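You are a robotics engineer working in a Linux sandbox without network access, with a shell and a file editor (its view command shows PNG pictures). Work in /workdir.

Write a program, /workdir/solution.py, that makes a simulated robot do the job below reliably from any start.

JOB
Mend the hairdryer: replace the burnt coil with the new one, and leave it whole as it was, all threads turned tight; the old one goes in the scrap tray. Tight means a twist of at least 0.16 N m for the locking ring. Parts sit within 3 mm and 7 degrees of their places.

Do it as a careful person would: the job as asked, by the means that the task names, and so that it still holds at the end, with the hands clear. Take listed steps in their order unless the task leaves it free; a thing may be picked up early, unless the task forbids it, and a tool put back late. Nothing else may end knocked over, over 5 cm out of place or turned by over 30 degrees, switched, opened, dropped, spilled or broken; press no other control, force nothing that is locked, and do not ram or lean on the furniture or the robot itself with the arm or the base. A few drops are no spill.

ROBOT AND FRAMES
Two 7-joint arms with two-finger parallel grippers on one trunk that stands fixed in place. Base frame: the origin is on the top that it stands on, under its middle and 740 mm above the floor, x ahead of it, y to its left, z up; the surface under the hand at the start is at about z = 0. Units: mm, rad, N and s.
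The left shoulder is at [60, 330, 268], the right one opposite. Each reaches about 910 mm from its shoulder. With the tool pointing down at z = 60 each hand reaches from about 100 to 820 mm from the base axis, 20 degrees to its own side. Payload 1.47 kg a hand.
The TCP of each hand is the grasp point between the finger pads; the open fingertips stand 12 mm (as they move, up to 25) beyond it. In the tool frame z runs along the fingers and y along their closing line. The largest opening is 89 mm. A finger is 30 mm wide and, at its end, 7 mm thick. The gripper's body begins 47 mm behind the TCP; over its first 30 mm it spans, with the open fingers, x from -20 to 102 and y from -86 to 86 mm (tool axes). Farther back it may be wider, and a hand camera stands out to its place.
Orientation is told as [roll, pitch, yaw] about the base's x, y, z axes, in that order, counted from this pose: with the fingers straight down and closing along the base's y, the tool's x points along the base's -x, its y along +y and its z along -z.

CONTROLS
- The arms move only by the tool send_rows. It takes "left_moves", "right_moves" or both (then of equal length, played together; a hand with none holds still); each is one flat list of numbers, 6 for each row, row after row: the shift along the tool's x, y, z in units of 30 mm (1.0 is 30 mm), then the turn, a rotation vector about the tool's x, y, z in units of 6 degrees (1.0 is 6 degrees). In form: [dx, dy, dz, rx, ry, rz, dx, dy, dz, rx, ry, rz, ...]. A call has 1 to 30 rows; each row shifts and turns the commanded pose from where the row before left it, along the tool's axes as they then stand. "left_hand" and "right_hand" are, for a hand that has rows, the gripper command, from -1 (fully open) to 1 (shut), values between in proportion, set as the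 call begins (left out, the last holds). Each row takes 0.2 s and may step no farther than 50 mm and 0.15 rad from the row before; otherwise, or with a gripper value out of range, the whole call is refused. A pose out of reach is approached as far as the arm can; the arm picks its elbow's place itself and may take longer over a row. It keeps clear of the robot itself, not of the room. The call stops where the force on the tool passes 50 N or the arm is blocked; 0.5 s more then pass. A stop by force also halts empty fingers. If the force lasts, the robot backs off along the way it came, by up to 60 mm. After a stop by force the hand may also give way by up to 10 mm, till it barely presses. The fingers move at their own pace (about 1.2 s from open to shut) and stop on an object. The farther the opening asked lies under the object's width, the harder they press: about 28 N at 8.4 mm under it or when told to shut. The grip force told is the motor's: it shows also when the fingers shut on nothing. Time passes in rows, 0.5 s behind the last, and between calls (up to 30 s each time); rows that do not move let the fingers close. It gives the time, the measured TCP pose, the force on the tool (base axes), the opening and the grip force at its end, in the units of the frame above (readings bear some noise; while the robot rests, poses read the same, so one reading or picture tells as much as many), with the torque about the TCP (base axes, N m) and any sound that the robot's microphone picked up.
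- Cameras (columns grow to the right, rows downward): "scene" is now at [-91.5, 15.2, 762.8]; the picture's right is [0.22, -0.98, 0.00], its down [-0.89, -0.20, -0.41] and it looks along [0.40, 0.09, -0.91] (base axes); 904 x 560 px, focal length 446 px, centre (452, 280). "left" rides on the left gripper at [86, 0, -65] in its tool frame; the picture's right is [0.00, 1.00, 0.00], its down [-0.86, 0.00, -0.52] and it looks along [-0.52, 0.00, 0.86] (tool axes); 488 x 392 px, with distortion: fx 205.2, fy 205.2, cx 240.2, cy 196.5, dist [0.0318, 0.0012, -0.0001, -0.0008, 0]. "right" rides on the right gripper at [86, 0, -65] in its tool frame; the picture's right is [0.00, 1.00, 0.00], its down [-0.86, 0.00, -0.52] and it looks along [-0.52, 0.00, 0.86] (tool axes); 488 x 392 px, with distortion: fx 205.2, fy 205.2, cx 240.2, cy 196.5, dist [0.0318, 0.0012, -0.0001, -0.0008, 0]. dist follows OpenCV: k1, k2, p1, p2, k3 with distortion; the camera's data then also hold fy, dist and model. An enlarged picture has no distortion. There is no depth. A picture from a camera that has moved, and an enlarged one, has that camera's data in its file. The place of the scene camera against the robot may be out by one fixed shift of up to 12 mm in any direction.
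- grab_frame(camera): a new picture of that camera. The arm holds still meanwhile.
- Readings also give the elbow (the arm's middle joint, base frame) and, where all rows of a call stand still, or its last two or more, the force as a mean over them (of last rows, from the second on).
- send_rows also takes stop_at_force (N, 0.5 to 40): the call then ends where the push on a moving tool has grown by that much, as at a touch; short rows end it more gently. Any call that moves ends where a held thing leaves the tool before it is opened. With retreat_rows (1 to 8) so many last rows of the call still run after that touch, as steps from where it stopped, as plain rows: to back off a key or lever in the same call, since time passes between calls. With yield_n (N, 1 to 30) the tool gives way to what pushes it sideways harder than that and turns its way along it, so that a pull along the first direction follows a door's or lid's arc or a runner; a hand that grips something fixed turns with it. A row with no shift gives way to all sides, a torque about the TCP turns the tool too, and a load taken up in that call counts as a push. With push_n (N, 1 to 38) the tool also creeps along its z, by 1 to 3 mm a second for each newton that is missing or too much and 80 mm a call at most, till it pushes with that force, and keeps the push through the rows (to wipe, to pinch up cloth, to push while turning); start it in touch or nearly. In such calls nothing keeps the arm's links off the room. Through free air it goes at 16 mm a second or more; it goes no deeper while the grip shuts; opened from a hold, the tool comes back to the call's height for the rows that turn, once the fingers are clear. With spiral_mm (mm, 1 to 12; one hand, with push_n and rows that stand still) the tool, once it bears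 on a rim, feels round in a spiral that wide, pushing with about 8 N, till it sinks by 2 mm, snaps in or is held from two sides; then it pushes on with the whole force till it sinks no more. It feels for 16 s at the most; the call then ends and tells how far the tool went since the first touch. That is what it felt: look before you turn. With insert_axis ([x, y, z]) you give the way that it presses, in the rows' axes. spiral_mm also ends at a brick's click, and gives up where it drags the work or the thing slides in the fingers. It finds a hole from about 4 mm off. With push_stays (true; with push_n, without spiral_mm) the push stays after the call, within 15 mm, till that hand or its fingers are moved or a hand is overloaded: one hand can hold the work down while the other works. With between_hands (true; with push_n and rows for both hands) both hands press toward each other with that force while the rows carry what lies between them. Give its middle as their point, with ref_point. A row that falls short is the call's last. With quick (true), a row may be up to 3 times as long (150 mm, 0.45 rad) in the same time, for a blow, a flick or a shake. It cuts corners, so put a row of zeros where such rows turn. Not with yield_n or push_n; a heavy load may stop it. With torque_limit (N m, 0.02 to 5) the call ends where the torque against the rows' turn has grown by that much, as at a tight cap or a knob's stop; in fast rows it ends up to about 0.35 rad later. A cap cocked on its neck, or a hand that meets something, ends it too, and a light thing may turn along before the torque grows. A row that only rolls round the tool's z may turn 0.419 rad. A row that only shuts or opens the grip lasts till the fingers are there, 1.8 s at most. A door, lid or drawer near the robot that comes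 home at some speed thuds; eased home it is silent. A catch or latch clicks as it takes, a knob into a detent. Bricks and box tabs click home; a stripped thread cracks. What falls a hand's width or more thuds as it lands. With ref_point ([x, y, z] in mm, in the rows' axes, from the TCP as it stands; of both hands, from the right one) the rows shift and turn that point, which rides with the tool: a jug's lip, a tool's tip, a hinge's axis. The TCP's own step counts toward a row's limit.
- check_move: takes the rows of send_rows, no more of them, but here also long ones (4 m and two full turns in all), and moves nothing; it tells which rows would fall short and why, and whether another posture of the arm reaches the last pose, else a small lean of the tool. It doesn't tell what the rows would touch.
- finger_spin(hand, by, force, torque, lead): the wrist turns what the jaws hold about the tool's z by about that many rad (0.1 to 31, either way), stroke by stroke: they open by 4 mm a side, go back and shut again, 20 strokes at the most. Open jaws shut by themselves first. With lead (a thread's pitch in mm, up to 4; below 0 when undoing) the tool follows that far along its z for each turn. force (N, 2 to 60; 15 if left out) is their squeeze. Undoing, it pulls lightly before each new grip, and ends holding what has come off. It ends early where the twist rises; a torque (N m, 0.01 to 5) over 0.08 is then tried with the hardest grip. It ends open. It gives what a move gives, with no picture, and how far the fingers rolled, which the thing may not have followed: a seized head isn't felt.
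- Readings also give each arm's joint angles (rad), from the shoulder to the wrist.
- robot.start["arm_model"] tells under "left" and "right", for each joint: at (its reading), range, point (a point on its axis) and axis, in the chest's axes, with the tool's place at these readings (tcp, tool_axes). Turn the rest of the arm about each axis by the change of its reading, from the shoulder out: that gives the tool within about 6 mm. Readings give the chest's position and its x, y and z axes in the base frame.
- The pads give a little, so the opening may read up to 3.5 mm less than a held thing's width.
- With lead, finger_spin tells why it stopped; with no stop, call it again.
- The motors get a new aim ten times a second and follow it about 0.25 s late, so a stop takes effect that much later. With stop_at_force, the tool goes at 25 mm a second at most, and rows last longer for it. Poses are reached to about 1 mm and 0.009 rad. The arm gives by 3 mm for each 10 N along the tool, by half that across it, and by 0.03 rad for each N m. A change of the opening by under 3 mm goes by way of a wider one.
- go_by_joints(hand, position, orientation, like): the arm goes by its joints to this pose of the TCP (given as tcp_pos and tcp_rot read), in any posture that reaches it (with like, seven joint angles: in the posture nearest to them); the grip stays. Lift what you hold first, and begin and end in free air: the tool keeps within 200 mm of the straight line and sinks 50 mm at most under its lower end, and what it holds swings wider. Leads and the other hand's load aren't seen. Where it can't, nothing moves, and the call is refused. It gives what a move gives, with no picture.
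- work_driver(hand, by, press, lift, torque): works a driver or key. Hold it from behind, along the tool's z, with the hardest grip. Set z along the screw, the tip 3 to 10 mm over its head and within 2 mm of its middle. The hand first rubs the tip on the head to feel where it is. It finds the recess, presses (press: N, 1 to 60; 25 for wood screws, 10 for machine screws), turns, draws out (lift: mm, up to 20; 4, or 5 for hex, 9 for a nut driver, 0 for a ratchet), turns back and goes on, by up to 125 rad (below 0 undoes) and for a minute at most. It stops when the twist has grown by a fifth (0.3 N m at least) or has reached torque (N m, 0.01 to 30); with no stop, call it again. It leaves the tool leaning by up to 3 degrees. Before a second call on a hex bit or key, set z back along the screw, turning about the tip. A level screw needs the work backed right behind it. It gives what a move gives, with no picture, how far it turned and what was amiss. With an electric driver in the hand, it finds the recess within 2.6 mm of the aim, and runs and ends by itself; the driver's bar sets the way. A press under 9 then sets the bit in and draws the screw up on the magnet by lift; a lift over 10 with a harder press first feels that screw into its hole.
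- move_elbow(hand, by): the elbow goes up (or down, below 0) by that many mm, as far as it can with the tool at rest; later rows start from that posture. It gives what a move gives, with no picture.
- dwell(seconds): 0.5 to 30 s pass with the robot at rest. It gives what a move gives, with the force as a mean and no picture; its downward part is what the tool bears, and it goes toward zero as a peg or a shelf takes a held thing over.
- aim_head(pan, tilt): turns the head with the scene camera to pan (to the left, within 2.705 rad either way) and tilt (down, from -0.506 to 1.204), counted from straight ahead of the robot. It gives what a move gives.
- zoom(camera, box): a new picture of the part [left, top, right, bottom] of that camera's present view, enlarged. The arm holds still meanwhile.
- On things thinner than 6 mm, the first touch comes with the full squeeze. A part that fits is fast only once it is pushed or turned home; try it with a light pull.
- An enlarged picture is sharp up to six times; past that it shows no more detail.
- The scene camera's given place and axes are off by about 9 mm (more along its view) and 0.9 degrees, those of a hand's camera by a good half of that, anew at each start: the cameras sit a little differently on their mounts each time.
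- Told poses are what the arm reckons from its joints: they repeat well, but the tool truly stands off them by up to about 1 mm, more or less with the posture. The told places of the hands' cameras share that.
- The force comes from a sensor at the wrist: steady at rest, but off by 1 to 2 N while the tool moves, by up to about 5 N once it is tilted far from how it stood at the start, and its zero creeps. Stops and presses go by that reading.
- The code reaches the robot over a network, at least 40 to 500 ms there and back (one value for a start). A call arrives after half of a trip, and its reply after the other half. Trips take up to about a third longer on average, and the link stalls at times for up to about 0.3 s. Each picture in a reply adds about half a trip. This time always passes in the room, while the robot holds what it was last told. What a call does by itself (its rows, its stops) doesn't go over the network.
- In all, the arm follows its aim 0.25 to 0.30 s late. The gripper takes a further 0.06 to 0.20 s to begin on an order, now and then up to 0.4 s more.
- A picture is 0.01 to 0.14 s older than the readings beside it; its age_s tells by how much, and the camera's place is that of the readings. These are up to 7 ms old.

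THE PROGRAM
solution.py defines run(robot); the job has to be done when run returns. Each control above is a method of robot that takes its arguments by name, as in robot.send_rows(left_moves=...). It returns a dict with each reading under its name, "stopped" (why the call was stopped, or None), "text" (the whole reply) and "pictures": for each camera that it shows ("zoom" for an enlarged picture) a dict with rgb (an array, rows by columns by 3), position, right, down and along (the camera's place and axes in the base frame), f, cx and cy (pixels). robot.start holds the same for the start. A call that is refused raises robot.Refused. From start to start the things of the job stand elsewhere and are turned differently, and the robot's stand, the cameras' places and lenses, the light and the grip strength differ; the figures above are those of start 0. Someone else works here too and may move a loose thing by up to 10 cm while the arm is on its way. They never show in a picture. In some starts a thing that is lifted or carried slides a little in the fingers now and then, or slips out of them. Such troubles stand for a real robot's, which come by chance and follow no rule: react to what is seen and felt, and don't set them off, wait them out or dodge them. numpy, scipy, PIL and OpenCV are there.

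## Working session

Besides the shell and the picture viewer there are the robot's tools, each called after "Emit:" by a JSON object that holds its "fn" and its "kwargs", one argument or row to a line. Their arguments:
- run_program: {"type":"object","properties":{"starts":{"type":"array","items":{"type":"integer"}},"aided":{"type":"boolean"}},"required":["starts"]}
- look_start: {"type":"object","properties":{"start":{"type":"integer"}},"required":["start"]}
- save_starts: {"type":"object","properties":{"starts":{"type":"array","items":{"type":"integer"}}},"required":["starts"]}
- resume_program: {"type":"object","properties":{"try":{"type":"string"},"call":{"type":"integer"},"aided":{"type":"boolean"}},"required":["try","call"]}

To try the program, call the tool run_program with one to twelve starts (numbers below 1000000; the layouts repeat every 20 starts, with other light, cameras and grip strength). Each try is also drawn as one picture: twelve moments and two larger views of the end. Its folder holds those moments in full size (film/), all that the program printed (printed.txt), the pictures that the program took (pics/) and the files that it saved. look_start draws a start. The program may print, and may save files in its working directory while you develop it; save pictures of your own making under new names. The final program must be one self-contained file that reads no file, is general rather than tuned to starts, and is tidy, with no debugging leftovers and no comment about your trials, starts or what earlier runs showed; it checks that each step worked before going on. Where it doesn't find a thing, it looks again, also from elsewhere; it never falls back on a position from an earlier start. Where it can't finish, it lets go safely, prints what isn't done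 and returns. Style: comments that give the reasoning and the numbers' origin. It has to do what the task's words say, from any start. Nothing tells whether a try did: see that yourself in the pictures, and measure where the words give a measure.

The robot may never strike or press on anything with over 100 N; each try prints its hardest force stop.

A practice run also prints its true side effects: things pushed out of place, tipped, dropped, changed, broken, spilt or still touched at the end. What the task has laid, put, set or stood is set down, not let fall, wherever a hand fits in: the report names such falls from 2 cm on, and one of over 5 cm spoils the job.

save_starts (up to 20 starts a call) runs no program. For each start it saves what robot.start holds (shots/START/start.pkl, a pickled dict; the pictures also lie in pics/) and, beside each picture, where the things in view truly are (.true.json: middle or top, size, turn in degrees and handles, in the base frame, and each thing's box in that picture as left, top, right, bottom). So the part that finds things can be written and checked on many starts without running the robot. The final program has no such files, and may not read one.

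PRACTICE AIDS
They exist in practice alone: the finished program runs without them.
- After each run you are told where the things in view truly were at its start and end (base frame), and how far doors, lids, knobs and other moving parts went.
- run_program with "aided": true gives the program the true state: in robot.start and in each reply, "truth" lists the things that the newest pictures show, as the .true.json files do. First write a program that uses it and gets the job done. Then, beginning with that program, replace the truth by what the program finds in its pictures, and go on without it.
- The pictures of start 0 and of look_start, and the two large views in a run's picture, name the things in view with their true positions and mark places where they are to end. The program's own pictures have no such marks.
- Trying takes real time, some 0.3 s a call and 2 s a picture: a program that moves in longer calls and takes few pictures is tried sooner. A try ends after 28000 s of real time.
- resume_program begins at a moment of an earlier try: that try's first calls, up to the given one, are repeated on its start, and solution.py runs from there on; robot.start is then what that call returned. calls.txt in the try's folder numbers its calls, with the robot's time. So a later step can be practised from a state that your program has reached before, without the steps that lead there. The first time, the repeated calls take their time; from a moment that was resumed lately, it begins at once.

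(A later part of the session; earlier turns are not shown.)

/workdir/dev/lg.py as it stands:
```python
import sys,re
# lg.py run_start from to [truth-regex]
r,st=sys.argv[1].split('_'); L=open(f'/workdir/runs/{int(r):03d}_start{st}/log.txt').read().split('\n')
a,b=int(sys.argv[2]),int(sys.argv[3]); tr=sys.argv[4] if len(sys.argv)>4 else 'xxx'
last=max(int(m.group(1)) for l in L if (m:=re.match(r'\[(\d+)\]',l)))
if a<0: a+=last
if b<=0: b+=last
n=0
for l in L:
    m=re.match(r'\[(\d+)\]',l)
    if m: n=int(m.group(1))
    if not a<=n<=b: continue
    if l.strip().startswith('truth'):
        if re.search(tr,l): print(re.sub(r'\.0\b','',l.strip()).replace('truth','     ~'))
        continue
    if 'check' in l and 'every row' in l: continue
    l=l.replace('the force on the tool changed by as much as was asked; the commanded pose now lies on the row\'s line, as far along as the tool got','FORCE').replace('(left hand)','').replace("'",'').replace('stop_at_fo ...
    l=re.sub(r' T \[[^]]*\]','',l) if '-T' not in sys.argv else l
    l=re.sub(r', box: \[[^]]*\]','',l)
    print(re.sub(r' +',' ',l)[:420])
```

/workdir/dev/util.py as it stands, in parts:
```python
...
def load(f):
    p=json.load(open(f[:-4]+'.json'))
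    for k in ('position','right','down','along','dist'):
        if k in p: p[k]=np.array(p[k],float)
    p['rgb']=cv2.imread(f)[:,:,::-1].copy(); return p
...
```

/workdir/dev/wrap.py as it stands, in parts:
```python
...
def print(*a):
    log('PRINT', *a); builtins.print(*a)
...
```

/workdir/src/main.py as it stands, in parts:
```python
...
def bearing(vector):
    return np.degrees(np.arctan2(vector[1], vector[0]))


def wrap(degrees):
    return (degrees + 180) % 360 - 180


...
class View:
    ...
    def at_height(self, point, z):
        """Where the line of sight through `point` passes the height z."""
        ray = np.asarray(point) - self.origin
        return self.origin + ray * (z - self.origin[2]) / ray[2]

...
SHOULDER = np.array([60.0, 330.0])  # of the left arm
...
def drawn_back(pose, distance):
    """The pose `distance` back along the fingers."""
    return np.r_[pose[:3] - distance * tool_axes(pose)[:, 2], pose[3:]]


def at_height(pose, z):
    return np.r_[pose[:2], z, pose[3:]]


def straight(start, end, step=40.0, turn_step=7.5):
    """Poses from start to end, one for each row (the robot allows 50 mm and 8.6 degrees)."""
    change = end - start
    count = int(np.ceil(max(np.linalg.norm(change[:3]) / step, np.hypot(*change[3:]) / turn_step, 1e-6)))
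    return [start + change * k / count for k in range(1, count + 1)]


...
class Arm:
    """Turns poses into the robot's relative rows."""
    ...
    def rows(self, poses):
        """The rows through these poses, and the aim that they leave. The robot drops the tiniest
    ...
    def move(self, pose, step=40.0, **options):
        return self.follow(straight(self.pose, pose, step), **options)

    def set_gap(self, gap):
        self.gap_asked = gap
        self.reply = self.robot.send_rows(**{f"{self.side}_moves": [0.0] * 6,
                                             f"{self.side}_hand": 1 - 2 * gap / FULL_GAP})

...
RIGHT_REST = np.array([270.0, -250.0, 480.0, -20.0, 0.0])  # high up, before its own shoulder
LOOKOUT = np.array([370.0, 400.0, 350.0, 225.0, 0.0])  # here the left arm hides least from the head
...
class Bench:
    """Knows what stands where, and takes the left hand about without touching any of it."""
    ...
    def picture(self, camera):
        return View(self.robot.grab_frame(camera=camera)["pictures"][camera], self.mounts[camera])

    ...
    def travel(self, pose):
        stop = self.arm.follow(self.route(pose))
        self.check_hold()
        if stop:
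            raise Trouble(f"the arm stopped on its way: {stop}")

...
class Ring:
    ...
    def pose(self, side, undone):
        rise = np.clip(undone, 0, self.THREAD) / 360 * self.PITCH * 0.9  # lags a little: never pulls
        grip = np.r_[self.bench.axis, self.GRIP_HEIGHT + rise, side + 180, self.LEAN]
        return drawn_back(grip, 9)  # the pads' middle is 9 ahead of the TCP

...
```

Emit:
{"fn": "run_program", "kwargs": {
  "starts": [1,10,13,14,16,17,18,19],
  "aided": true
}}

```text
start 1: the program ran to its end; ended at 295 s after 194 calls; force stops 0; side effects: none; picture: runs/023_start1/film.png
truly, at the start (base frame, mm): coil middle [91.0, 150.0, 27.0], turned -108.0 degrees; rear shell middle [350.0, 173.0, 114.0], turned -135.0 degrees; locking ring middle [350.0, 173.0, 74.0], turned -135.0 degrees; scrap top [235.0, -58.0, 4.0], turned -25.0 degrees; leaflet middle [562.0, -34.0, 133.0], turned -135.0 degrees; scrap tray middle [235.0, -58.0, 15.0], turned -25.0 degrees; jam pot middle [385.0, 477.0, 18.0], turned -149.0 degrees
truly, at the end (base frame, mm): coil middle [91.0, 150.0, 27.0], turned -108.0 degrees; heat shield middle [467.0, 145.0, 28.0], turned -130.0 degrees; fan motor middle [467.0, 145.0, 74.0], turned -128.0 degrees; fan wheel middle [467.0, 145.0, 89.0], turned -128.0 degrees; rear shell middle [408.0, 278.0, 39.0], turned -100.0 degrees; locking ring middle [408.0, 278.0, 9.0], turned -100.0 degrees; burnt coil middle [235.0, -58.0, 31.0], turned -172.0 degrees; scrap top [235.0, -58.0, 4.0], turned -25.0 degrees; scrap tray middle [235.0, -58.0, 15.0], turned -25.0 degrees
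Once more: the jaws did not get hold of the new coil.
Once more: the jaws did not get hold of the new coil.
Once more: the jaws did not get hold of the new coil.
Once more: the jaws did not get hold of the new coil.
Stopped: the new coil cannot be brought to its place.
Not done: fit the new coil; put back heat shield, motor and fan; put on the rear shell; tighten the locking ring.

start 10: the program ran to its end; ended at 540 s after 321 calls; force stops 0; side effects: none; picture: runs/023_start10/film.png
truly, at the start (base frame, mm): coil middle [183.0, 216.0, 27.0], turned 111.0 degrees; rear shell middle [279.0, 173.0, 114.0], turned -135.0 degrees; locking ring middle [279.0, 173.0, 74.0], turned -135.0 degrees; scrap top [60.0, -145.0, 4.0], turned -135.0 degrees; leaflet middle [507.0, 84.0, 133.0], turned -124.0 degrees; jam pot middle [315.0, 477.0, 18.0], turned -149.0 degrees
truly, at the end (base frame, mm): coil middle [280.0, 173.0, 72.0], turned 163.0 degrees; rear shell middle [280.0, 173.0, 114.0], turned -136.0 degrees; locking ring middle [279.0, 173.0, 74.0], turned -113.0 degrees; burnt coil middle [60.0, -144.0, 31.0], turned -159.0 degrees; scrap top [60.0, -145.0, 4.0], turned -135.0 degrees; jam pot middle [315.0, 477.0, 18.0], turned -149.0 degrees; leaflet middle [507.0, 84.0, 133.0], turned -124.0 degrees
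The locking ring took a twist of 0.64 N m.
The hairdryer is mended, and the burnt coil is in the scrap tray.

start 13: the program ran to its end; ended at 350 s after 268 calls; force stops 0; side effects: none; picture: runs/023_start13/film.png
truly, at the start (base frame, mm): coil middle [152.0, 260.0, 27.0], turned -101.0 degrees; rear shell middle [279.0, 173.0, 114.0], turned -135.0 degrees; locking ring middle [279.0, 173.0, 74.0], turned -135.0 degrees; scrap top [60.0, -145.0, 4.0], turned -135.0 degrees; leaflet middle [541.0, 58.0, 133.0], turned -131.0 degrees; jam pot middle [315.0, 477.0, 18.0], turned -148.0 degrees
truly, at the end (base frame, mm): coil middle [152.0, 260.0, 27.0], turned -101.0 degrees; heat shield middle [471.0, 283.0, 28.0], turned -106.0 degrees; fan motor middle [471.0, 283.0, 74.0], turned -106.0 degrees; rear shell middle [339.0, 278.0, 39.0], turned -95.0 degrees; locking ring middle [339.0, 278.0, 9.0], turned -78.0 degrees; burnt coil middle [61.0, -145.0, 31.0], turned -159.0 degrees; scrap top [60.0, -145.0, 4.0], turned -135.0 degrees; scrap tray middle [60.0, -145.0, 15.0], turned -135.0 degrees
Stopped: the burnt coil is not to be seen standing anywhere.
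Not done: put the burnt coil in the scrap tray; fit the new coil; put back heat shield, motor and fan; put on the rear shell; tighten the locking ring.

start 14: the program ran to its end; ended at 435 s after 268 calls; force stops 0; side effects: none; picture: runs/023_start14/film.png
truly, at the start (base frame, mm): coil middle [97.0, 65.0, 27.0], turned -53.0 degrees; rear shell middle [279.0, 173.0, 114.0], turned -135.0 degrees; locking ring middle [279.0, 173.0, 74.0], turned -135.0 degrees; scrap top [60.0, -145.0, 4.0], turned -135.0 degrees; leaflet middle [466.0, 20.0, 133.0], turned -141.0 degrees; jam pot middle [315.0, 477.0, 18.0], turned -149.0 degrees
truly, at the end (base frame, mm): coil middle [97.0, 65.0, 27.0], turned -53.0 degrees; heat shield middle [471.0, 284.0, 28.0], turned -107.0 degrees; rear shell middle [340.0, 277.0, 39.0], turned -95.0 degrees; locking ring middle [340.0, 277.0, 9.0], turned -57.0 degrees; burnt coil middle [62.0, -146.0, 31.0], turned -160.0 degrees; scrap top [60.0, -145.0, 4.0], turned -135.0 degrees; scrap tray middle [60.0, -145.0, 15.0], turned -135.0 degrees
Stopped: the burnt coil is not to be seen standing anywhere.
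Not done: put the burnt coil in the scrap tray; fit the new coil; put back heat shield, motor and fan; put on the rear shell; tighten the locking ring.

start 16: the program ran to its end; ended at 490 s after 273 calls; force stops 0; side effects: none; picture: runs/023_start16/film.png
truly, at the start (base frame, mm): coil middle [230.0, 141.0, 27.0], turned -175.0 degrees; rear shell middle [421.0, 244.0, 114.0], turned -135.0 degrees; locking ring middle [421.0, 244.0, 74.0], turned -135.0 degrees; scrap top [202.0, -74.0, 4.0], turned -135.0 degrees; leaflet middle [528.0, -5.0, 133.0], turned -136.0 degrees; jam pot middle [456.0, 548.0, 18.0], turned -149.0 degrees; scrap tray middle [202.0, -74.0, 15.0], turned -135.0 degrees
truly, at the end (base frame, mm): heat shield middle [420.0, 243.0, 77.0], turned -135.0 degrees; fan motor middle [421.0, 243.0, 123.0], turned -135.0 degrees; fan wheel middle [421.0, 243.0, 138.0], turned -135.0 degrees; rear shell middle [421.0, 244.0, 114.0], turned -135.0 degrees; locking ring middle [421.0, 244.0, 74.0], turned -130.0 degrees; burnt coil middle [202.0, -74.0, 31.0], turned 168.0 degrees; scrap top [202.0, -74.0, 4.0], turned -135.0 degrees; jam pot middle [456.0, 548.0, 18.0], turned -149.0 degrees
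The locking ring took a twist of 0.47 N m.
The hairdryer is mended, and the burnt coil is in the scrap tray.

start 17: the program ran to its end; ended at 294 s after 257 calls; force stops 0; side effects: none; picture: runs/023_start17/film.png
truly, at the start (base frame, mm): coil middle [26.0, 135.0, 27.0], turned 143.0 degrees; rear shell middle [279.0, 173.0, 114.0], turned -135.0 degrees; locking ring middle [279.0, 173.0, 74.0], turned -135.0 degrees; scrap top [60.0, -145.0, 4.0], turned -135.0 degrees; leaflet middle [538.0, 17.0, 133.0], turned -136.0 degrees; jam pot middle [315.0, 477.0, 18.0], turned -149.0 degrees
truly, at the end (base frame, mm): coil middle [26.0, 135.0, 27.0], turned 143.0 degrees; heat shield middle [394.0, 140.0, 28.0], turned -130.0 degrees; fan motor middle [394.0, 140.0, 74.0], turned -130.0 degrees; fan wheel middle [394.0, 140.0, 89.0], turned -130.0 degrees; rear shell middle [341.0, 275.0, 39.0], turned -96.0 degrees; locking ring middle [341.0, 276.0, 9.0], turned -88.0 degrees; burnt coil middle [61.0, -146.0, 31.0], turned -159.0 degrees; scrap top [60.0, -145.0, 4.0], turned -135.0 degrees
Stopped: the new coil is not to be seen standing anywhere.
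Not done: fit the new coil; put back heat shield, motor and fan; put on the rear shell; tighten the locking ring.

start 18: the program ran to its end; ended at 603 s after 279 calls; force stops 0; side effects: none; picture: runs/023_start18/film.png
truly, at the start (base frame, mm): coil middle [364.0, 24.0, 27.0], turned -15.0 degrees; rear shell middle [350.0, 173.0, 114.0], turned -135.0 degrees; locking ring middle [350.0, 173.0, 74.0], turned -135.0 degrees; scrap top [131.0, -145.0, 4.0], turned -135.0 degrees; leaflet middle [640.0, 7.0, 133.0], turned -141.0 degrees; scrap tray middle [131.0, -145.0, 15.0], turned -135.0 degrees; jam pot middle [385.0, 477.0, 18.0], turned -149.0 degrees
truly, at the end (base frame, mm): coil middle [349.0, 173.0, 72.0], turned 50.0 degrees; heat shield middle [350.0, 173.0, 77.0], turned -135.0 degrees; fan motor middle [350.0, 173.0, 123.0], turned -135.0 degrees; fan wheel middle [350.0, 173.0, 138.0], turned -135.0 degrees; rear shell middle [351.0, 173.0, 114.0], turned -134.0 degrees; locking ring middle [350.0, 173.0, 74.0], turned -135.0 degrees; burnt coil middle [131.0, -146.0, 31.0], turned 172.0 degrees; scrap top [131.0, -145.0, 4.0], turned -135.0 degrees; jam pot middle [385.0, 477.0, 18.0], turned -149.0 degrees
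The locking ring took a twist of 0.44 N m.
The hairdryer is mended, and the burnt coil is in the scrap tray.

start 19: the program ran to its end; ended at 610 s after 272 calls; force stops 0; side effects: none; picture: runs/023_start19/film.png
truly, at the start (base frame, mm): coil middle [206.0, 16.0, 27.0], turned 99.0 degrees; rear shell middle [350.0, 173.0, 114.0], turned -135.0 degrees; locking ring middle [350.0, 173.0, 74.0], turned -135.0 degrees; scrap top [131.0, -145.0, 4.0], turned -135.0 degrees; leaflet middle [619.0, 38.0, 133.0], turned -152.0 degrees; jam pot middle [385.0, 477.0, 18.0], turned -149.0 degrees; scrap tray middle [131.0, -145.0, 15.0], turned -135.0 degrees
truly, at the end (base frame, mm): coil middle [350.0, 173.0, 72.0], turned -137.0 degrees; heat shield middle [351.0, 173.0, 77.0], turned -134.0 degrees; fan motor middle [351.0, 173.0, 123.0], turned -134.0 degrees; rear shell middle [350.0, 173.0, 114.0], turned -135.0 degrees; locking ring middle [350.0, 173.0, 74.0], turned -133.0 degrees; burnt coil middle [131.0, -147.0, 31.0], turned 172.0 degrees; scrap top [131.0, -145.0, 4.0], turned -135.0 degrees; jam pot middle [385.0, 477.0, 18.0], turned -149.0 degrees
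The locking ring took a twist of 0.47 N m.
The hairdryer is mended, and the burnt coil is in the scrap tray.
```

```bash
cd /workdir && python3 dev/lg.py 23_1 150 172 'xx' | cut -c1-230 | grep -v "^\[.*check" ; echo ======; grep -n "find_tray\|scrap_coil" runs/023_start13/log.txt | head -3; python3 dev/lg.py 23_13 175 215 'xx' | cut -c1-200 | head -60
```

```text
[151] find/hover/travel n=8 t=256.1 [ 94.4 132.5 192.8] [ -0.2 0.3 100. ] F [0.2, 0.1, 0.2] gap 57.3 0.1 
[152] zoom find/look_for/zoom {left}
 match star_shade 0.77 [ 90.66 151.25 54. ] 12
[154] pick/line_up/travel n=5 t=259.0 [ 90.6 151.4 100.1] [-0.1 -0.2 99.6] F [0.3, -0.2, 0.3] gap 57.3 0.0 
[155] zoom line_up/look_for/zoom {left}
 match star_shade 0.76 [ 91.15 150.76 54. ] 12
[156] fit/pick n=1 t=260.1 [ 91. 151.1 98.6] [-0.1 -0.1 99.6] F [0.4, 0.1, -0.1] gap 57.3 0.0 left hand out of reach, approached as far as the arm can: row 1 (row 1: the arm would meet the robots body; short by 7.0 mm and 0.0 rad)
[157] fit/pick/set_gap n=1 {g: -0.28} t=260.9 [ 91. 151. 98.8] [-0.1 -0.1 99.6] F [0.6, 0.0, 0.3] gap 57.3 0.0 
[158] fit/pick n=1 t=261.8 [ 90.7 151.2 97.6] [-0.1 -0.1 99.6] F [0.7, -0.4, -0.2] gap 57.3 0.2 left hand out of reach, approached as far as the arm can: row 1 (row 1: the arm would meet the robots body; short by 6.0 mm and 0.0 ra
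PRINT Once more: the jaws did not get hold of the new coil.
[159] fit/recover/set_gap n=1 {g: -0.28} t=262.6 [ 90.7 151.1 97.8] [-0.1 -0.1 99.6] F [0.7, -0.3, 0.1] gap 57.3 0.0 
[160] fit/pick/set_gap n=1 {g: -0.28} t=263.5 [ 90.7 151.2 97.7] [-0.1 -0.1 99.6] F [0.6, -0.3, -0.1] gap 57.3 0.2 
[162] find/hover/travel n=5 t=265.3 [ 94.9 133.1 194.3] [ 0. -0.2 100.2] F [0.6, -0.3, -0.2] gap 57.3 0.0 
[163] zoom find/look_for/zoom {left}
 match star_shade 0.78 [ 90.68 151.1 54. ] 12
[165] pick/line_up/travel n=5 t=267.6 [ 90.9 150.9 100.4] [-0.2 -0.1 99.6] F [0.6, 0.1, 0.0] gap 57.3 0.1 
[166] zoom line_up/look_for/zoom {left}
 match star_shade 0.76 [ 91.02 151.01 54. ] 12
[167] fit/pick n=1 t=268.7 [ 90.8 150.9 99.1] [-0.1 0. 99.6] F [0.8, -0.3, 0.0] gap 57.3 0.1 left hand out of reach, approached as far as the arm can: row 1 (row 1: the arm would meet the robots body; short by 7.0 mm and 0.0 rad)
[168] fit/pick/set_gap n=1 {g: -0.28} t=269.6 [ 90.8 150.9 99.2] [-0.1 0.1 99.6] F [0.6, -0.4, -0.2] gap 57.3 0.1 
[169] fit/pick n=1 t=270.4 [ 90.8 150.9 99.2] [-0.1 0. 99.6] F [0.9, -0.3, 0.1] gap 57.3 0.1 left hand out of reach, approached as far as the arm can: row 1 (row 1: the arm would meet the robots body; short by 7.0 mm and 0.0 rad)
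PRINT Once more: the jaws did not get hold of the new coil.
[170] fit/recover/set_gap n=1 {g: -0.28} t=271.2 [ 90.8 150.9 99.2] [-0.1 0.1 99.6] F [0.7, -0.2, 0.1] gap 57.3 0.1 
[171] fit/pick/set_gap n=1 {g: -0.28} t=272.1 [ 90.8 150.9 99.2] [-0.1 0. 99.6] F [0.7, -0.2, 0.0] gap 57.3 0.0 
======
211:[129] scrap_coil/pick/set_gap n=1 {'left_hand': -0.28} t=249.8 [469.9 284.3 142. ] [  0.   -0.1 173.5] F [0.8, -0.2, 0.0] T [0.03, 0.11, -0.01] gap 56.3 0.0  
230:[136] scrap_coil/pick n=1  t=255.4 [279.4 173.8 137.8] [ -0.1  -0.1 144.4] F [0.7, 0.0, 0.0] T [0.01, 0.09, -0.01] gap 56.3 0.0  
231:[137] scrap_coil/pick n=7 {'stop_at_force': 5} t=257.6 [278.4 173.8 103.7] [ -0.2   0.  144.3] F [0.8, -0.2, 0.1] T [0.03, 0.11, -0.01] gap 56.3 0.1  
[175] places/head_looks/travel n=30 t=290.0 [386.8 374.2 351.8] [ 0.1 0. -139.3] F [0.9, -0.4, 0.1] gap 56.8 0.0 
[176] places/head_looks/travel n=1 t=291.0 [374.2 397.4 350.8] [ 0. 0. -135.7] F [0.5, -0.2, -0.2] gap 56.8 0.1 
[177] find/places/head_looks n=0 {pan: 0.22, tilt: 1.15} t=292.2 [374.4 397.4 350.8] [ -0.1 0. -135.7] F [0.7, -0.4, -0.1] gap 56.8 0.2 
[178] grab_frame places/head_looks/picture {scene}
[179] zoom places/scan_for/zoom {scene}
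 match star_shade 0.37 [151.74 262.36 54. ] 20
[180] zoom places/scan_for/zoom {scene}
 match star_shade 0.10 [264.92 454.52 54. ] 8
[181] zoom places/scan_for/zoom {scene}
 match star_shade 0.24 [ 45.23 -74.38 54. ] 44
[182] zoom places/scan_for/zoom {scene}
 match star_shade 0.19 [374.56 300.19 54. ] 28
[183] zoom places/scan_for/zoom {scene}
 match star_shade 0.18 [368.5 306.78 54. ] 56
[184] zoom places/scan_for/zoom {scene}
 match star_shade 0.20 [484.71 53.61 54. ] 48
[185] zoom places/scan_for/zoom {scene}
 match star_shade 0.27 [503.07 288.08 54. ] 12
[186] zoom places/scan_for/zoom {scene}
 match star_shade 0.23 [516.58 306.01 54. ] 36
[187] zoom places/scan_for/zoom {scene}
 match star_shade 0.20 [477.68 45.93 54. ] 48
[188] places/head_looks/travel n=12 t=300.5 [421.9 117.6 389.8] [ -0.3 -0.1 149.7] F [1.0, -0.4, -0.2] gap 56.8 0.0 
[189] find/places/head_looks n=0 {pan: 0.65, tilt: 1.15} t=302.0 [422.2 118.3 389.9] [ -0.2 -0.1 149.9] F [0.8, -0.1, 0.0] gap 56.8 0.0 
[190] grab_frame places/head_looks/picture {scene}
[191] zoom places/scan_for/zoom {scene}
 match star_shade 0.36 [152.6 261.04 54. ] 20
[192] zoom places/scan_for/zoom {scene}
 match star_shade 0.10 [264.87 443.68 54. ] 36
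[193] zoom places/scan_for/zoom {scene}
 match star_shade 0.27 [ 46.36 -72.34 54. ] 44
[194] zoom places/scan_for/zoom {scene}
 match star_shade 0.18 [376.11 289.64 54. ] 4
[195] zoom places/scan_for/zoom {scene}
 match star_shade 0.16 [278.06 454.16 54. ] 20
[196] zoom places/scan_for/zoom {scene}
 match star_shade 0.20 [485.06 58.03 54. ] 56
[197] zoom places/scan_for/zoom {scene}
 match star_shade 0.26 [500.51 283.85 54. ] 8
[198] zoom places/scan_for/zoom {scene}
 match star_shade 0.22 [512.25 324.47 54. ] 32
[199] zoom places/scan_for/zoom {scene}
 match star_shade 0.21 [484.91 57.96 54. ] 56
[200] places/head_looks/travel n=12 t=310.5 [371.4 399.1 350.2] [ -0.1 -0.1 -135.2] F [0.7, -0.1, 0.0] gap 56.8 0.1 
[201] find/places/head_looks n=0 {pan: -0.25, tilt: 1.15} t=312.3 [371.5 399.6 350.2] [ -0.1 -0.1 -135.2] F [0.8, -0.1, 0.0] gap 56.8 0.1 
[202] grab_frame places/head_looks/picture {scene}
[203] zoom places/scan_for/zoom {scene}
 match star_shade 0.33 [150.64 263.53 54. ] 20
[204] zoom places/scan_for/zoom {scene}
 match star_shade 0.12 [264.85 452.09 54. ] 4
[205] zoom places/scan_for/zoom {scene}
 match star_shade 0.30 [ 36.96 -125.19 54. ] 20
[206] zoom places/scan_for/zoom {scene}
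 match star_shade 0.20 [280.74 260.75 54. ] 48
[207] zoom places/scan_for/zoom {scene}
 match star_shade 0.19 [368.1 309.96 54. ] 56
[208] zoom places/scan_for/zoom {scene}
 match star_shade 0.20 [480.56 49.3 54. ] 48
[209] zoom places/scan_for/zoom {scene}
 match star_shade 0.25 [504.17 291.87 54. ] 16
```

```bash
cd /workdir && python3 dev/lg.py 23_17 1 22 'xx' | cut -c1-200; echo; python3 dev/lg.py 23_17 175 215 'xx' | cut -c1-200 | head -50
```

```text
[1] survey n=1 t=0.8 [379.8 409.4 362.3] [0. 0. 0.] F [0.1, -0.1, 0.0] gap 88.8 0.0 
[2] survey n=10 t=3.6 [379.8 409.3 362.3] [0. 0. 0.] F [0.2, 0.2, -0.1] gap 88.8 0.0 
[3] survey n=1 t=4.4 [379.8 409.3 362.3] [0. 0. 0.] F [0.2, 0.3, 0.0] gap 88.8 0.0 
[4] survey n=18 t=8.6 [370.4 399.7 350.1] [ -0.1 0. -135.3] F [0.0, 0.0, 0.2] gap 88.8 0.0 
[5] survey/head_looks/travel n=1 t=9.4 [370.6 399.7 350.2] [ -0.1 0. -135.1] F [0.1, 0.1, 0.1] gap 88.8 0.1 
[6] survey/head_looks n=0 {pan: 0.22, tilt: 1.15} t=10.5 [370.6 399.7 350.2] [ -0.1 0. -135.1] F [0.0, 0.0, 0.1] gap 88.8 0.0 
[7] grab_frame survey/head_looks/picture {scene}
[8] zoom survey/find_dryer/zoom {scene}
 match_by_size grille_shade 0.84 [285.86 165.67 156.05] 0
[9] survey/calibrate/travel n=28 t=17.4 [287.6 166.2 293.1] [-0.2 -0.1 44.5] F [0.3, 0.1, 0.3] gap 88.8 0.0 
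[10] zoom survey/calibrate/zoom {left}
 match_by_size grille_shade 0.89 [277.06 172.03 154.02] 0
[11] survey/calibrate/travel n=5 t=19.3 [276.9 172. 198.2] [ 0.1 0. 44.5] F [0.0, 0.0, 0.0] gap 88.8 0.0 
[12] zoom survey/calibrate/zoom {left}
 match_by_size grille_shade 0.87 [277.33 171.73 154.1 ] 0
[13] survey/calibrate/travel n=24 t=25.0 [277.8 171.6 199.5] [ 0. -0.1 -135.5] F [0.1, 0.0, 0.2] gap 88.8 0.0 
[14] zoom survey/calibrate/zoom {left}
 match_by_size grille_shade 0.87 [280.06 174.24 154.67] 0
[15] look_round/head_looks/travel n=15 t=29.0 [370.2 400.4 350.1] [ 0.1 0. -135.1] F [0.2, 0.3, 0.0] gap 88.8 0.1 
[16] survey/look_round/head_looks n=0 {pan: 0.22, tilt: 1.15} t=30.1 [370.1 400.2 349.9] [ 0. 0. -135.1] F [0.2, 0.2, 0.1] gap 88.8 0.1 
[17] grab_frame look_round/head_looks/picture {scene}
 match leaflet_shade 0.85 [473.01 88.41 0. ] 314
[18] zoom survey/look_round/zoom {scene}
 match star_shade 0.12 [330.66 457.88 54. ] 48
[19] zoom survey/look_round/zoom {scene}
 match star_shade 0.78 [ 24.8 137.02 54. ] 20
[20] undo/take_stance/set_gap n=1 {g: -0.71} t=31.8 [370.1 400.2 349.9] [ 0. 0. -135.1] F [0.1, 0.1, 0.1] gap 76.1 0.1 
[21] check undo/take_stance/can_follow left hand would fall short: row 6, 7 (row 6: the arm would meet the robots body; short by 2.0 mm and 0.262 rad; another posture of the arm reaches the last pos
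[22] check undo/take_stance/can_follow left hand would fall short: row 6 (row 6: the arm would meet the robots body; short by 1.0 mm and 0.07 rad; another posture of the arm reaches the last pose)

[175] check find/hover/can_follow left hand would fall short: row 11, 12, 13, 14, 15, 16, 17, 18, 19, 20 (row 11: the arm would meet the robots body; short by 9.0 mm and 0.122 rad; no clear pos
[176] check find/hover/can_follow left hand would fall short: row 4, 5, 6, 7 (row 4: the arm would meet the robots body; short by 9.0 mm and 0.035 rad; no clear posture reaches the last pose fr
[177] places/head_looks/travel n=30 t=254.0 [389.1 356.2 349.3] [ 0. 0. -142.2] F [0.3, 0.2, 0.0] gap 56.9 0.1 
[178] places/head_looks/travel n=2 t=255.0 [369.9 399.5 349.6] [ 0.1 0. -135.1] F [0.3, 0.3, -0.2] gap 56.9 0.0 
[179] find/places/head_looks n=0 {pan: 0.22, tilt: 1.15} t=256.0 [370.2 399.1 349.7] [ 0. 0. -135.2] F [0.4, 0.3, -0.3] gap 56.9 0.2 
[180] grab_frame places/head_looks/picture {scene}
[181] zoom places/scan_for/zoom {scene}
 match star_shade 0.36 [ 40.6 143.63 54. ] 24
[182] zoom places/scan_for/zoom {scene}
 match star_shade 0.23 [ 76.5 307.68 54. ] 20
[183] zoom places/scan_for/zoom {scene}
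 match star_shade 0.29 [ 43.62 -133.57 54. ] 16
[184] zoom places/scan_for/zoom {scene}
 match star_shade 0.29 [426.72 144.54 54. ] 12
[185] zoom places/scan_for/zoom {scene}
 match star_shade 0.23 [350.87 305.15 54. ] 44
[186] zoom places/scan_for/zoom {scene}
 match star_shade 0.29 [445.6 42.39 54. ] 4
[187] zoom places/scan_for/zoom {scene}
 match star_shade 0.23 [622.97 147.32 54. ] 52
[188] zoom places/scan_for/zoom {scene}
 match star_shade 0.07 [693.74 499.37 54. ] 24
[189] zoom places/scan_for/zoom {scene}
 match star_shade 0.29 [506.26 45.7 54. ] 44
[190] places/head_looks/travel n=12 t=261.8 [420.7 119.6 389.9] [ 0.1 0. 149.9] F [0.4, 0.1, -0.5] gap 56.9 0.1 
[191] find/places/head_looks n=0 {pan: 0.65, tilt: 1.15} t=263.1 [420.7 120.1 390.1] [ 0.2 0.1 150.1] F [0.3, 0.1, -0.2] gap 56.9 0.0 
[192] grab_frame places/head_looks/picture {scene}
[193] zoom places/scan_for/zoom {scene}
 match star_shade 0.36 [ 40.8 142.69 54. ] 24
[194] zoom places/scan_for/zoom {scene}
 match star_shade 0.22 [243.18 524.3 54. ] 12
[195] zoom places/scan_for/zoom {scene}
 match star_shade 0.22 [ 42.82 -72.82 54. ] 44
[196] zoom places/scan_for/zoom {scene}
 match star_shade 0.28 [375.57 284.9 54. ] 12
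[197] zoom places/scan_for/zoom {scene}
 match star_shade 0.21 [274.15 453.13 54. ] 4
[198] zoom places/scan_for/zoom {scene}
 match star_shade 0.28 [448. 40.74 54. ] 56
[199] zoom places/scan_for/zoom {scene}
 match star_shade 0.23 [624.97 145.56 54. ] 52
[200] zoom places/scan_for/zoom {scene}
 match star_shade 0.07 [698.44 317.91 54. ] 36
[201] zoom places/scan_for/zoom {scene}
 match star_shade 0.28 [507.31 43.76 54. ] 44
[202] places/head_looks/travel n=12 t=269.0 [370.1 400.4 350.3] [ 0.2 0. -134.8] F [0.1, -0.1, 0.1] gap 56.9 0.1 
[203] find/places/head_looks n=0 {pan: -0.25, tilt: 1.15} t=270.6 [370.3 400.1 350.2] [ 0.2 0.1 -134.9] F [0.4, 0.1, -0.1] gap 56.9 0.0 
[204] grab_frame places/head_looks/picture {scene}
[205] zoom places/scan_for/zoom {scene}
 match star_shade 0.35 [ 41.67 144.7 54. ] 24
```

```bash
cd /workdir && python3 dev/lg.py 23_13 139 174 'xx' | cut -c1-220 | head -50; echo =====;  python3 dev/lg.py 23_17 155 174 'xx' | cut -c1-250 | head -30; echo ====; python3 dev/lg.py 23_1 172 194 'xx' | cut -c1-200 | grep -v set_gap | tail -8; grep -n "check\|coil" runs/021_start1/log.txt | head -0
```

```text
[139] scrap_coil/pick n=10 {saf: 12} t=262.1 [278.5 173.6 153.7] [ -0.2 0. 144.3] F [0.7, -0.2, -0.4] gap 32.0 26.1 
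[140] check find_tray/hover/can_follow left hand would fall short: row 17 (row 17: the arm would meet the other arm; short by 19.0 mm and 0.035 rad; no clear posture reaches the last pose from here; 
[141] check find_tray/hover/can_follow left hand would fall short: row 16, 17 (row 16: the arm would meet the other arm; short by 6.0 mm and 0.017 rad; no clear posture reaches the last pose from her
[143] find_tray/hover/travel n=17 t=266.9 [ 58.6 -141.7 220.8] [ 0.2 0.2 134.9] F [0.9, -0.1, -0.4] gap 32.0 26.8 
[144] grab_frame tray_middle/find_tray/picture {left}
[145] check put/choose_grip/can_follow left hand would fall short: row 5, 6, 7, 8, 9, 10, 11, 12, 13 (row 5: the arm would meet the other arm; short by 0.0 mm and 0.122 rad; another posture of the ar
[146] check put/choose_grip/can_follow left hand would fall short: row 5, 6, 7, 8, 9, 10, 11, 12, 13, 14, 15 (row 5: the arm would meet the other arm; short by 0.0 mm and 0.122 rad; another posture o
[147] check put/choose_grip/can_follow left hand would fall short: row 5, 6, 7, 8, 9, 10, 11 (row 5: the arm would meet the other arm; short by 22.0 mm and 0.0 rad; another posture of the arm reaches
[148] check put/choose_grip/can_follow left hand would fall short: row 5, 6, 7, 8, 9, 10, 11, 12, 13, 14, 15, 16, 17 (row 5: the arm would meet the other arm; short by 0.0 mm and 0.122 rad; another p
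[150] scrap_coil/put/travel n=8 t=270.9 [ 60.6 -143.9 86.2] [ 0.2 0.1 120.2] F [0.7, -0.4, -0.3] gap 32.0 27.1 
[151] scrap_coil/put n=9 {saf: 4} t=273.6 [ 60.3 -144.6 63.1] [ 0.2 0.1 120.2] F [0.7, -0.2, 0.6] gap 32.0 26.6 STOP stopped in row 9 : FORCE 
[152] scrap_coil/put/set_gap n=1 {g: -0.28} t=275.0 [ 60.3 -144.5 63. ] [ 0.2 0.1 120.2] F [0.8, -0.2, 0.1] gap 56.8 0.0 
[153] scrap_coil/put n=3 t=276.4 [ 59.7 -143.9 103.5] [ -0.5 -0.2 119.7] F [0.5, -0.2, -0.1] gap 56.8 0.1 
[154] zoom stands_at/look_for/zoom {left}
 match star_shade 0.78 [ 60.56 -144.68 58. ] 20
[155] check find_tray/hover/can_follow left hand would fall short: row 8, 9 (row 8: the arm would meet the other arm; short by 0.0 mm and 0.14 rad; no clear posture reaches the last pose from here; i
[156] check find_tray/hover/can_follow left hand would fall short: row 8, 9, 10, 11, 12, 13, 14, 15 (row 8: the arm would meet the other arm; short by 0.0 mm and 0.14 rad; no clear posture reaches th
[158] find_tray/hover/travel n=7 t=279.5 [ 59.5 -144. 219.6] [ 0.1 0. 134.1] F [0.7, -0.3, -0.1] gap 56.8 0.0 
[159] grab_frame tray_middle/find_tray/picture {left}
[160] check find/hover/can_follow left hand would fall short: row 5, 6, 7 (row 5: the arm would meet the other arm; short by 0.0 mm and 0.122 rad; no clear posture reaches the last pose from her
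[161] check find/hover/can_follow left hand would fall short: row 5, 6, 7, 8, 9, 10, 11, 12, 13 (row 5: the arm would meet the other arm; short by 0.0 mm and 0.122 rad; no clear posture reaches 
[162] check find/hover/can_follow left hand would fall short: row 2 (row 2: the arm would meet the other arm; short by 22.0 mm and 0.0 rad; no clear posture reaches the last pose from here; it d
[163] check find/hover/can_follow left hand would fall short: row 5, 6, 7, 8, 9, 10, 11, 12, 13, 14, 15, 16, 17, 18, 19 (row 5: the arm would meet the other arm; short by 0.0 mm and 0.14 rad; no
[164] check find/hover/can_follow left hand would fall short: row 1, 2, 3, 4, 5, 6, 7 (row 1: the arm would meet the other arm; short by 0.0 mm and 0.122 rad; no clear posture reaches the last p
[165] check find/hover/can_follow left hand would fall short: row 2, 3, 4, 5, 6, 7 (row 2: the arm would meet the other arm; short by 6.0 mm and 0.105 rad; no clear posture reaches the last pose
[166] check find/hover/can_follow left hand would fall short: row 4, 5, 6, 7, 8, 9, 10, 11, 12, 13 (row 4: the arm would meet the other arm; short by 4.0 mm and 0.122 rad; no clear posture reach
[167] check find/hover/can_follow left hand would fall short: row 1, 2 (row 1: the arm would meet the other arm; short by 25.0 mm and 0.0 rad; no clear posture reaches the last pose from here)
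[168] check find/hover/can_follow left hand would fall short: row 4, 5, 6, 7, 8, 9, 10, 11, 12, 13, 14, 15, 16, 17, 18, 19 (row 4: the arm would meet the other arm; short by 3.0 mm and 0.122 rad
[169] check find/hover/can_follow left hand would fall short: row 1, 2, 3, 4, 5, 6, 7 (row 1: the arm would meet the other arm; short by 7.0 mm and 0.122 rad; no clear posture reaches the last p
[170] check find/hover/can_follow left hand would fall short: row 1, 2, 3, 4, 5, 6 (row 1: the arm would meet the other arm; short by 17.0 mm and 0.122 rad; no clear posture reaches the last pos
[171] check find/hover/can_follow left hand would fall short: row 2, 3, 4, 5, 6, 7, 8, 9, 10, 13 (row 2: the arm would meet the other arm; short by 6.0 mm and 0.105 rad; no clear posture reaches
[172] check find/hover/can_follow left hand would fall short: row 1, 2, 3 (row 1: the arm would meet the other arm; short by 34.0 mm and 0.0 rad; no clear posture reaches the last pose from here
[173] check find/hover/can_follow left hand would fall short: row 3, 4, 5, 6, 7, 8, 9, 10, 11, 12, 13, 14, 15, 16, 17, 18, 19 (row 3: the arm would meet the other arm; short by 5.0 mm and 0.122 
[174] check find/hover/can_follow left hand would fall short: row 1, 2, 3, 4, 5, 6, 7 (row 1: the arm would meet the other arm; short by 14.0 mm and 0.122 rad; no clear posture reaches the last 
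=====
[155] grab_frame tray_middle/find_tray/picture {left}
[156] check find/hover/can_follow left hand would fall short: row 6, 7, 8 (row 6: the arm would meet the other arm; short by 0.0 mm and 0.105 rad; no clear posture reaches the last pose from her
[157] check find/hover/can_follow left hand would fall short: row 6, 7, 8, 9, 10, 11, 12, 13, 14 (row 6: the arm would meet the other arm; short by 0.0 mm and 0.122 rad; no clear posture reaches
[159] find/hover/travel n=2 t=245.1 [ 59.9 -145.9 198. ] [ -0.1 -0.3 134.8] F [0.2, 0.3, 0.0] gap 56.9 0.0 
[160] zoom find/look_for/zoom {left}
 match star_shade 0.80 [ 60.21 -146.16 58. ] 20
[161] fit/pick/set_gap n=1 {g: -0.28} t=246.3 [ 60.1 -146. 198.3] [ -0.1 -0.2 134.8] F [0.3, 0.3, -0.1] gap 56.9 0.1 
[162] check find/hover/can_follow left hand would fall short: row 5, 6, 7, 8, 9, 10 (row 5: the arm would meet the robots body; short by 26.0 mm and 0.087 rad; another posture of the arm reache
[163] check find/hover/can_follow left hand would fall short: row 7, 8, 9, 10, 11, 12, 13, 14 (row 7: the arm would meet the robots body; short by 19.0 mm and 0.122 rad; another posture of the 
[164] check find/hover/can_follow left hand would fall short: row 5, 6, 7, 8, 9 (row 5: the arm would meet the robots body; short by 13.0 mm and 0.0 rad; another posture of the arm reaches the 
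[165] check find/hover/can_follow left hand would fall short: row 8, 9, 10, 11, 12, 13, 14, 15, 16, 17, 18, 19, 20 (row 8: the arm would meet the robots body; short by 5.0 mm and 0.052 rad; ano
[166] check find/hover/can_follow left hand would fall short: row 6 (row 6: the arm would meet the robots body; short by 21.0 mm and 0.052 rad; another posture of the arm reaches the last pose)
[167] check find/hover/can_follow left hand would fall short: row 5, 6, 7, 8 (row 5: the arm would meet the robots body; short by 21.0 mm and 0.087 rad; another posture of the arm reaches the l
[168] check find/hover/can_follow left hand would fall short: row 8, 9, 10, 11, 12, 13, 14 (row 8: the arm would meet the robots body; short by 17.0 mm and 0.122 rad; another posture of the arm
[169] check find/hover/can_follow left hand would fall short: row 5, 6, 7 (row 5: the arm would meet the robots body; short by 28.0 mm and 0.017 rad; another posture of the arm reaches the last
[170] check find/hover/can_follow left hand would fall short: row 9, 10, 11, 12, 13, 14, 15, 16, 17, 18, 19, 20 (row 9: the arm would meet the robots body; short by 5.0 mm and 0.052 rad; anothe
[171] check find/hover/can_follow left hand would fall short: row 4, 5, 6, 7, 8 (row 4: the arm would meet the robots body; short by 7.0 mm and 0.017 rad; another posture of the arm reaches the
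[172] check find/hover/can_follow left hand would fall short: row 6, 7, 8 (row 6: the arm would meet the robots body; short by 19.0 mm and 0.105 rad; no clear posture reaches the last pose from
[173] check find/hover/can_follow left hand would fall short: row 9, 10, 11, 12, 13, 14 (row 9: the arm would meet the robots body; short by 13.0 mm and 0.122 rad; no clear posture reaches the 
[174] check find/hover/can_follow left hand would fall short: row 4, 5, 6, 7 (row 4: the arm would meet the robots body; short by 11.0 mm and 0.017 rad; no clear posture reaches the last pose f
====
 match star_shade 0.77 [ 90.87 150.78 54. ] 12
[189] fit/pick n=1 t=285.7 [ 89.9 151.6 100.4] [ 0.4 0. 99.6] F [0.8, 0.0, 0.1] gap 57.3 0.0 left hand out of reach, approached as far as the arm can: row 1 (row 1: the arm would meet the robots body;
[191] fit/pick n=1 t=287.4 [ 89.9 151.6 100.4] [ 0.4 0. 99.6] F [0.7, -0.2, 0.1] gap 57.3 0.1 left hand out of reach, approached as far as the arm can: row 1 (row 1: the arm would meet the robots body
PRINT Once more: the jaws did not get hold of the new coil.
PRINT Stopped: the new coil cannot be brought to its place.
PRINT Not done: fit the new coil; put back heat shield, motor and fan; put on the rear shell; tighten the locking ring.
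[194] let_go n=13 {saf: 15} t=295.4 [ 90.4 151.5 230.1] [-0.1 0. 99.6] F [0.5, -0.2, -0.1] gap 71.2 0.0 
```

View /workdir/runs/023_start17/pics/000_scene.png

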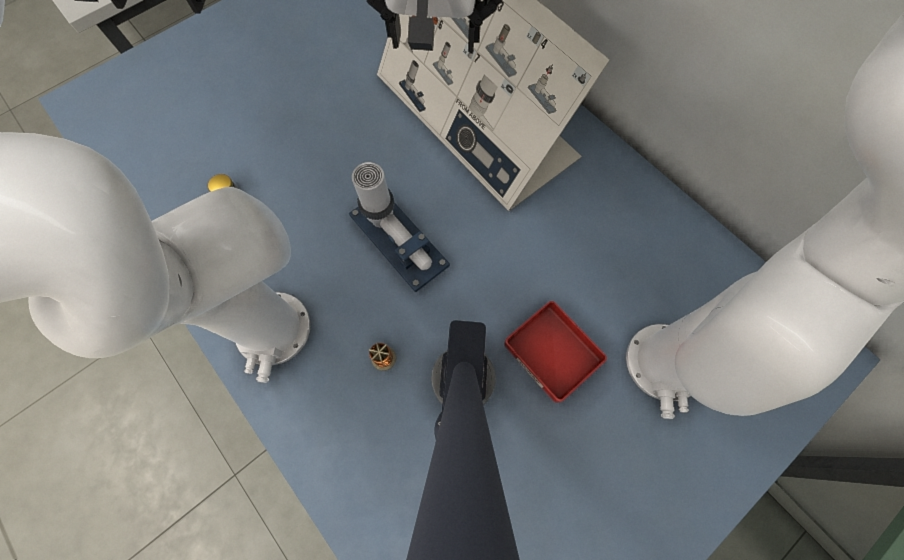

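```bash
cd /workdir && python3 - <<'E'
import json,glob,numpy as np
for i in range(20):
    f=sorted(glob.glob(f'shots/{i}/pics/*scene*.true.json'))[0]
    T={t['name']:t for t in json.load(open(f))['things']}
    g=lambda n:(T[n].get('centre') or T[n].get('top'))[:2] if n in T else None
    d=np.array(g('rear shell')); c=g('coil'); t=g('scrap')
    uv=lambda p: None if p is None else (round(float((np.array(p)-d)@[-.7071,-.7071])),round(float((np.array(p)-d)@[-.7071,.7071])))
    print(i,'dryer',d,'coil',c,uv(c),'r_sh',c and round(np.hypot(c[0]-60,c[1]-330)),'tray',t,uv(t),T.get('scrap',{}).get('yaw'),'leaf',g('leaflet'))
E
python3 - <<'E'
import pickle
s=pickle.load(open('/workdir/shots/0/start.pkl','rb'))
print(s['arm_model']['left'])
E
```

```text
0 dryer [315. 279.] coil [162.0, 265.0] (118, 98) r_sh 121 tray [150.0, 32.0] (291, -58) 53.0 leaf [438.0, -40.0]
1 dryer [350. 173.] coil [91.0, 150.0] (199, 167) r_sh 183 tray [235.0, -58.0] (245, -82) -25.0 leaf [562.0, -34.0]
2 dryer [421. 244.] coil [221.0, 133.0] (220, 63) r_sh 254 tray [305.0, 16.0] (243, -79) 150.0 leaf [511.0, -63.0]
3 dryer [385. 209.] coil [278.0, 34.0] (199, -48) r_sh 368 tray [166.0, -110.0] (380, -71) -135.0 leaf [588.0, -21.0]
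4 dryer [350. 173.] coil [247.0, 193.0] (59, 87) r_sh 232 tray [153.0, -96.0] (330, -51) -144.0 leaf [529.0, 16.0]
5 dryer [350. 173.] coil [169.0, 255.0] (70, 186) r_sh 132 tray [131.0, -145.0] (380, -70) -135.0 leaf [581.0, 79.0]
6 dryer [421. 244.] coil [187.0, 110.0] (260, 71) r_sh 254 tray [202.0, -74.0] (380, -70) -135.0 leaf [552.0, -12.0]
7 dryer [385. 209.] coil [263.0, 186.0] (103, 70) r_sh 249 tray [166.0, -110.0] (380, -71) -135.0 leaf [476.0, -91.0]
8 dryer [421. 244.] coil [200.0, 126.0] (240, 73) r_sh 247 tray [202.0, -74.0] (380, -70) -135.0 leaf [510.0, -51.0]
9 dryer [350. 173.] coil [375.0, -10.0] (112, -147) r_sh 463 tray [131.0, -145.0] (380, -70) -135.0 leaf [510.0, -178.0]
10 dryer [279. 173.] coil [183.0, 216.0] (37, 98) r_sh 168 tray [60.0, -145.0] (380, -70) -135.0 leaf [507.0, 84.0]
11 dryer [350. 244.] coil [356.0, 107.0] (93, -101) r_sh 371 tray [218.0, 7.0] (261, -74) 152.0 leaf [599.0, 62.0]
12 dryer [315. 209.] coil [85.0, 58.0] (269, 56) r_sh 273 tray [95.0, -110.0] (381, -70) -135.0 leaf [523.0, -37.0]
13 dryer [279. 173.] coil [152.0, 260.0] (28, 151) r_sh 116 tray [60.0, -145.0] (380, -70) -135.0 leaf [541.0, 58.0]
14 dryer [279. 173.] coil [97.0, 65.0] (205, 52) r_sh 268 tray [60.0, -145.0] (380, -70) -135.0 leaf [466.0, 20.0]
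15 dryer [279. 102.] coil [212.0, 197.0] (-20, 115) r_sh 202 tray [101.0, -111.0] (276, -25) 135.0 leaf [512.0, -43.0]
16 dryer [421. 244.] coil [230.0, 141.0] (208, 62) r_sh 254 tray [202.0, -74.0] (380, -70) -135.0 leaf [528.0, -5.0]
17 dryer [279. 173.] coil [26.0, 135.0] (206, 152) r_sh 198 tray [60.0, -145.0] (380, -70) -135.0 leaf [538.0, 17.0]
18 dryer [350. 173.] coil [364.0, 24.0] (95, -115) r_sh 431 tray [131.0, -145.0] (380, -70) -135.0 leaf [640.0, 7.0]
19 dryer [350. 173.] coil [206.0, 16.0] (213, -9) r_sh 346 tray [131.0, -145.0] (380, -70) -135.0 leaf [619.0, 38.0]
{'at': [-0.46914, -0.26704, 0.09896, 2.09021, 0.02583, 1.31423, 2.76006], 'range': [[-3.05433, 3.05433], [-2.02458, 2.05949], [-3.05433, 3.05433], [-0.05236, 3.15905], [-3.05433, 3.05433], [-1.65806, 3.10669], [-3.05433, 3.05433]], 'point': [[60.0, 330.0, 0.0], [60.0, 330.0, 0.0], [-9.0, 295.0, 282.7], [38.3, 313.2, 296.4], [365.0, 441.6, 285.5], [365.0, 441.6, 285.5], [435.8, 470.0, 188.7]], 'axis': [[0.0, 0.0, -1.0], [-0.4521, 0.892, 0.0], [0.2354, 0.1193, -0.9646], [-0.3649, 0.9307, 0.0261], [-0.8988, -0.3594, 0.2509], [-0.3711, 0.9286, 0.001], [-0.0024, -0.0021, 1.0]], 'slides': [False, False, False, False, False, False, False], 'tcp': [436.2, 470.3, 38.9], 'tool_axes': [[-1.0, 0.0014, -0.0024], [0.0014, 1.0, 0.0021], [0.0024, 0.0021, -1.0]]}
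```

```bash
cd /workdir && cat > dev/reach.py <<'E'


def run(robot):
    import pickle
    bench = Bench(robot); arm = bench.arm
    right = Arm(robot, "right"); right.pose[3] = wrap(right.pose[3])
    right.move(at_height(right.pose, 400)); right.move(RIGHT_REST)
    arm.move(at_height(arm.pose, 350)); arm.move(LOOKOUT)
    bench.travel(np.array([300., 150, 260, 150, 0]))
    arm.set_gap(57)
    coil = [t for t in robot.start['truth'] if t['name'] == 'coil'][0]['centre']
    k = {162: 0, 91: 1, 221: 2, 278: 3}[int(coil[0])]
    out = []
    cells = [(x, y) for x in range(-20, 221, 40) for y in range(-180, 341, 40)
             if np.hypot(x, y) > 75 and np.hypot(x - 60, abs(y) - 330) > 90]
    for x, y in cells[k::4]:
        mid = bearing(np.array([x, y]) - SHOULDER) + 180
        for lean in (0, 30, 45):
            for tw in range(-120, 121, 30):
                g = np.array([x, y, 59., mid + tw, lean])
                up = drawn_back(g, 41)
                top = at_height(up, 200)
                path = straight(arm.pose, top, 45, 15)[:] + straight(top, up, 25) + straight(up, g, 14)
                t = robot.check_move(**arm.rows(path[-30:])[0])['text']
                out.append((x, y, lean, tw, g, len(path), t))
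    pickle.dump(out, open('reach.pkl', 'wb'))
    for view in (bench.picture('scene'),): pass
    bench.travel(np.array([250., 100, 200, 190, 45])); bench.picture('left')
E
cat src/main.py dev/reach.py > solution.py
```

```text
(no output)
```

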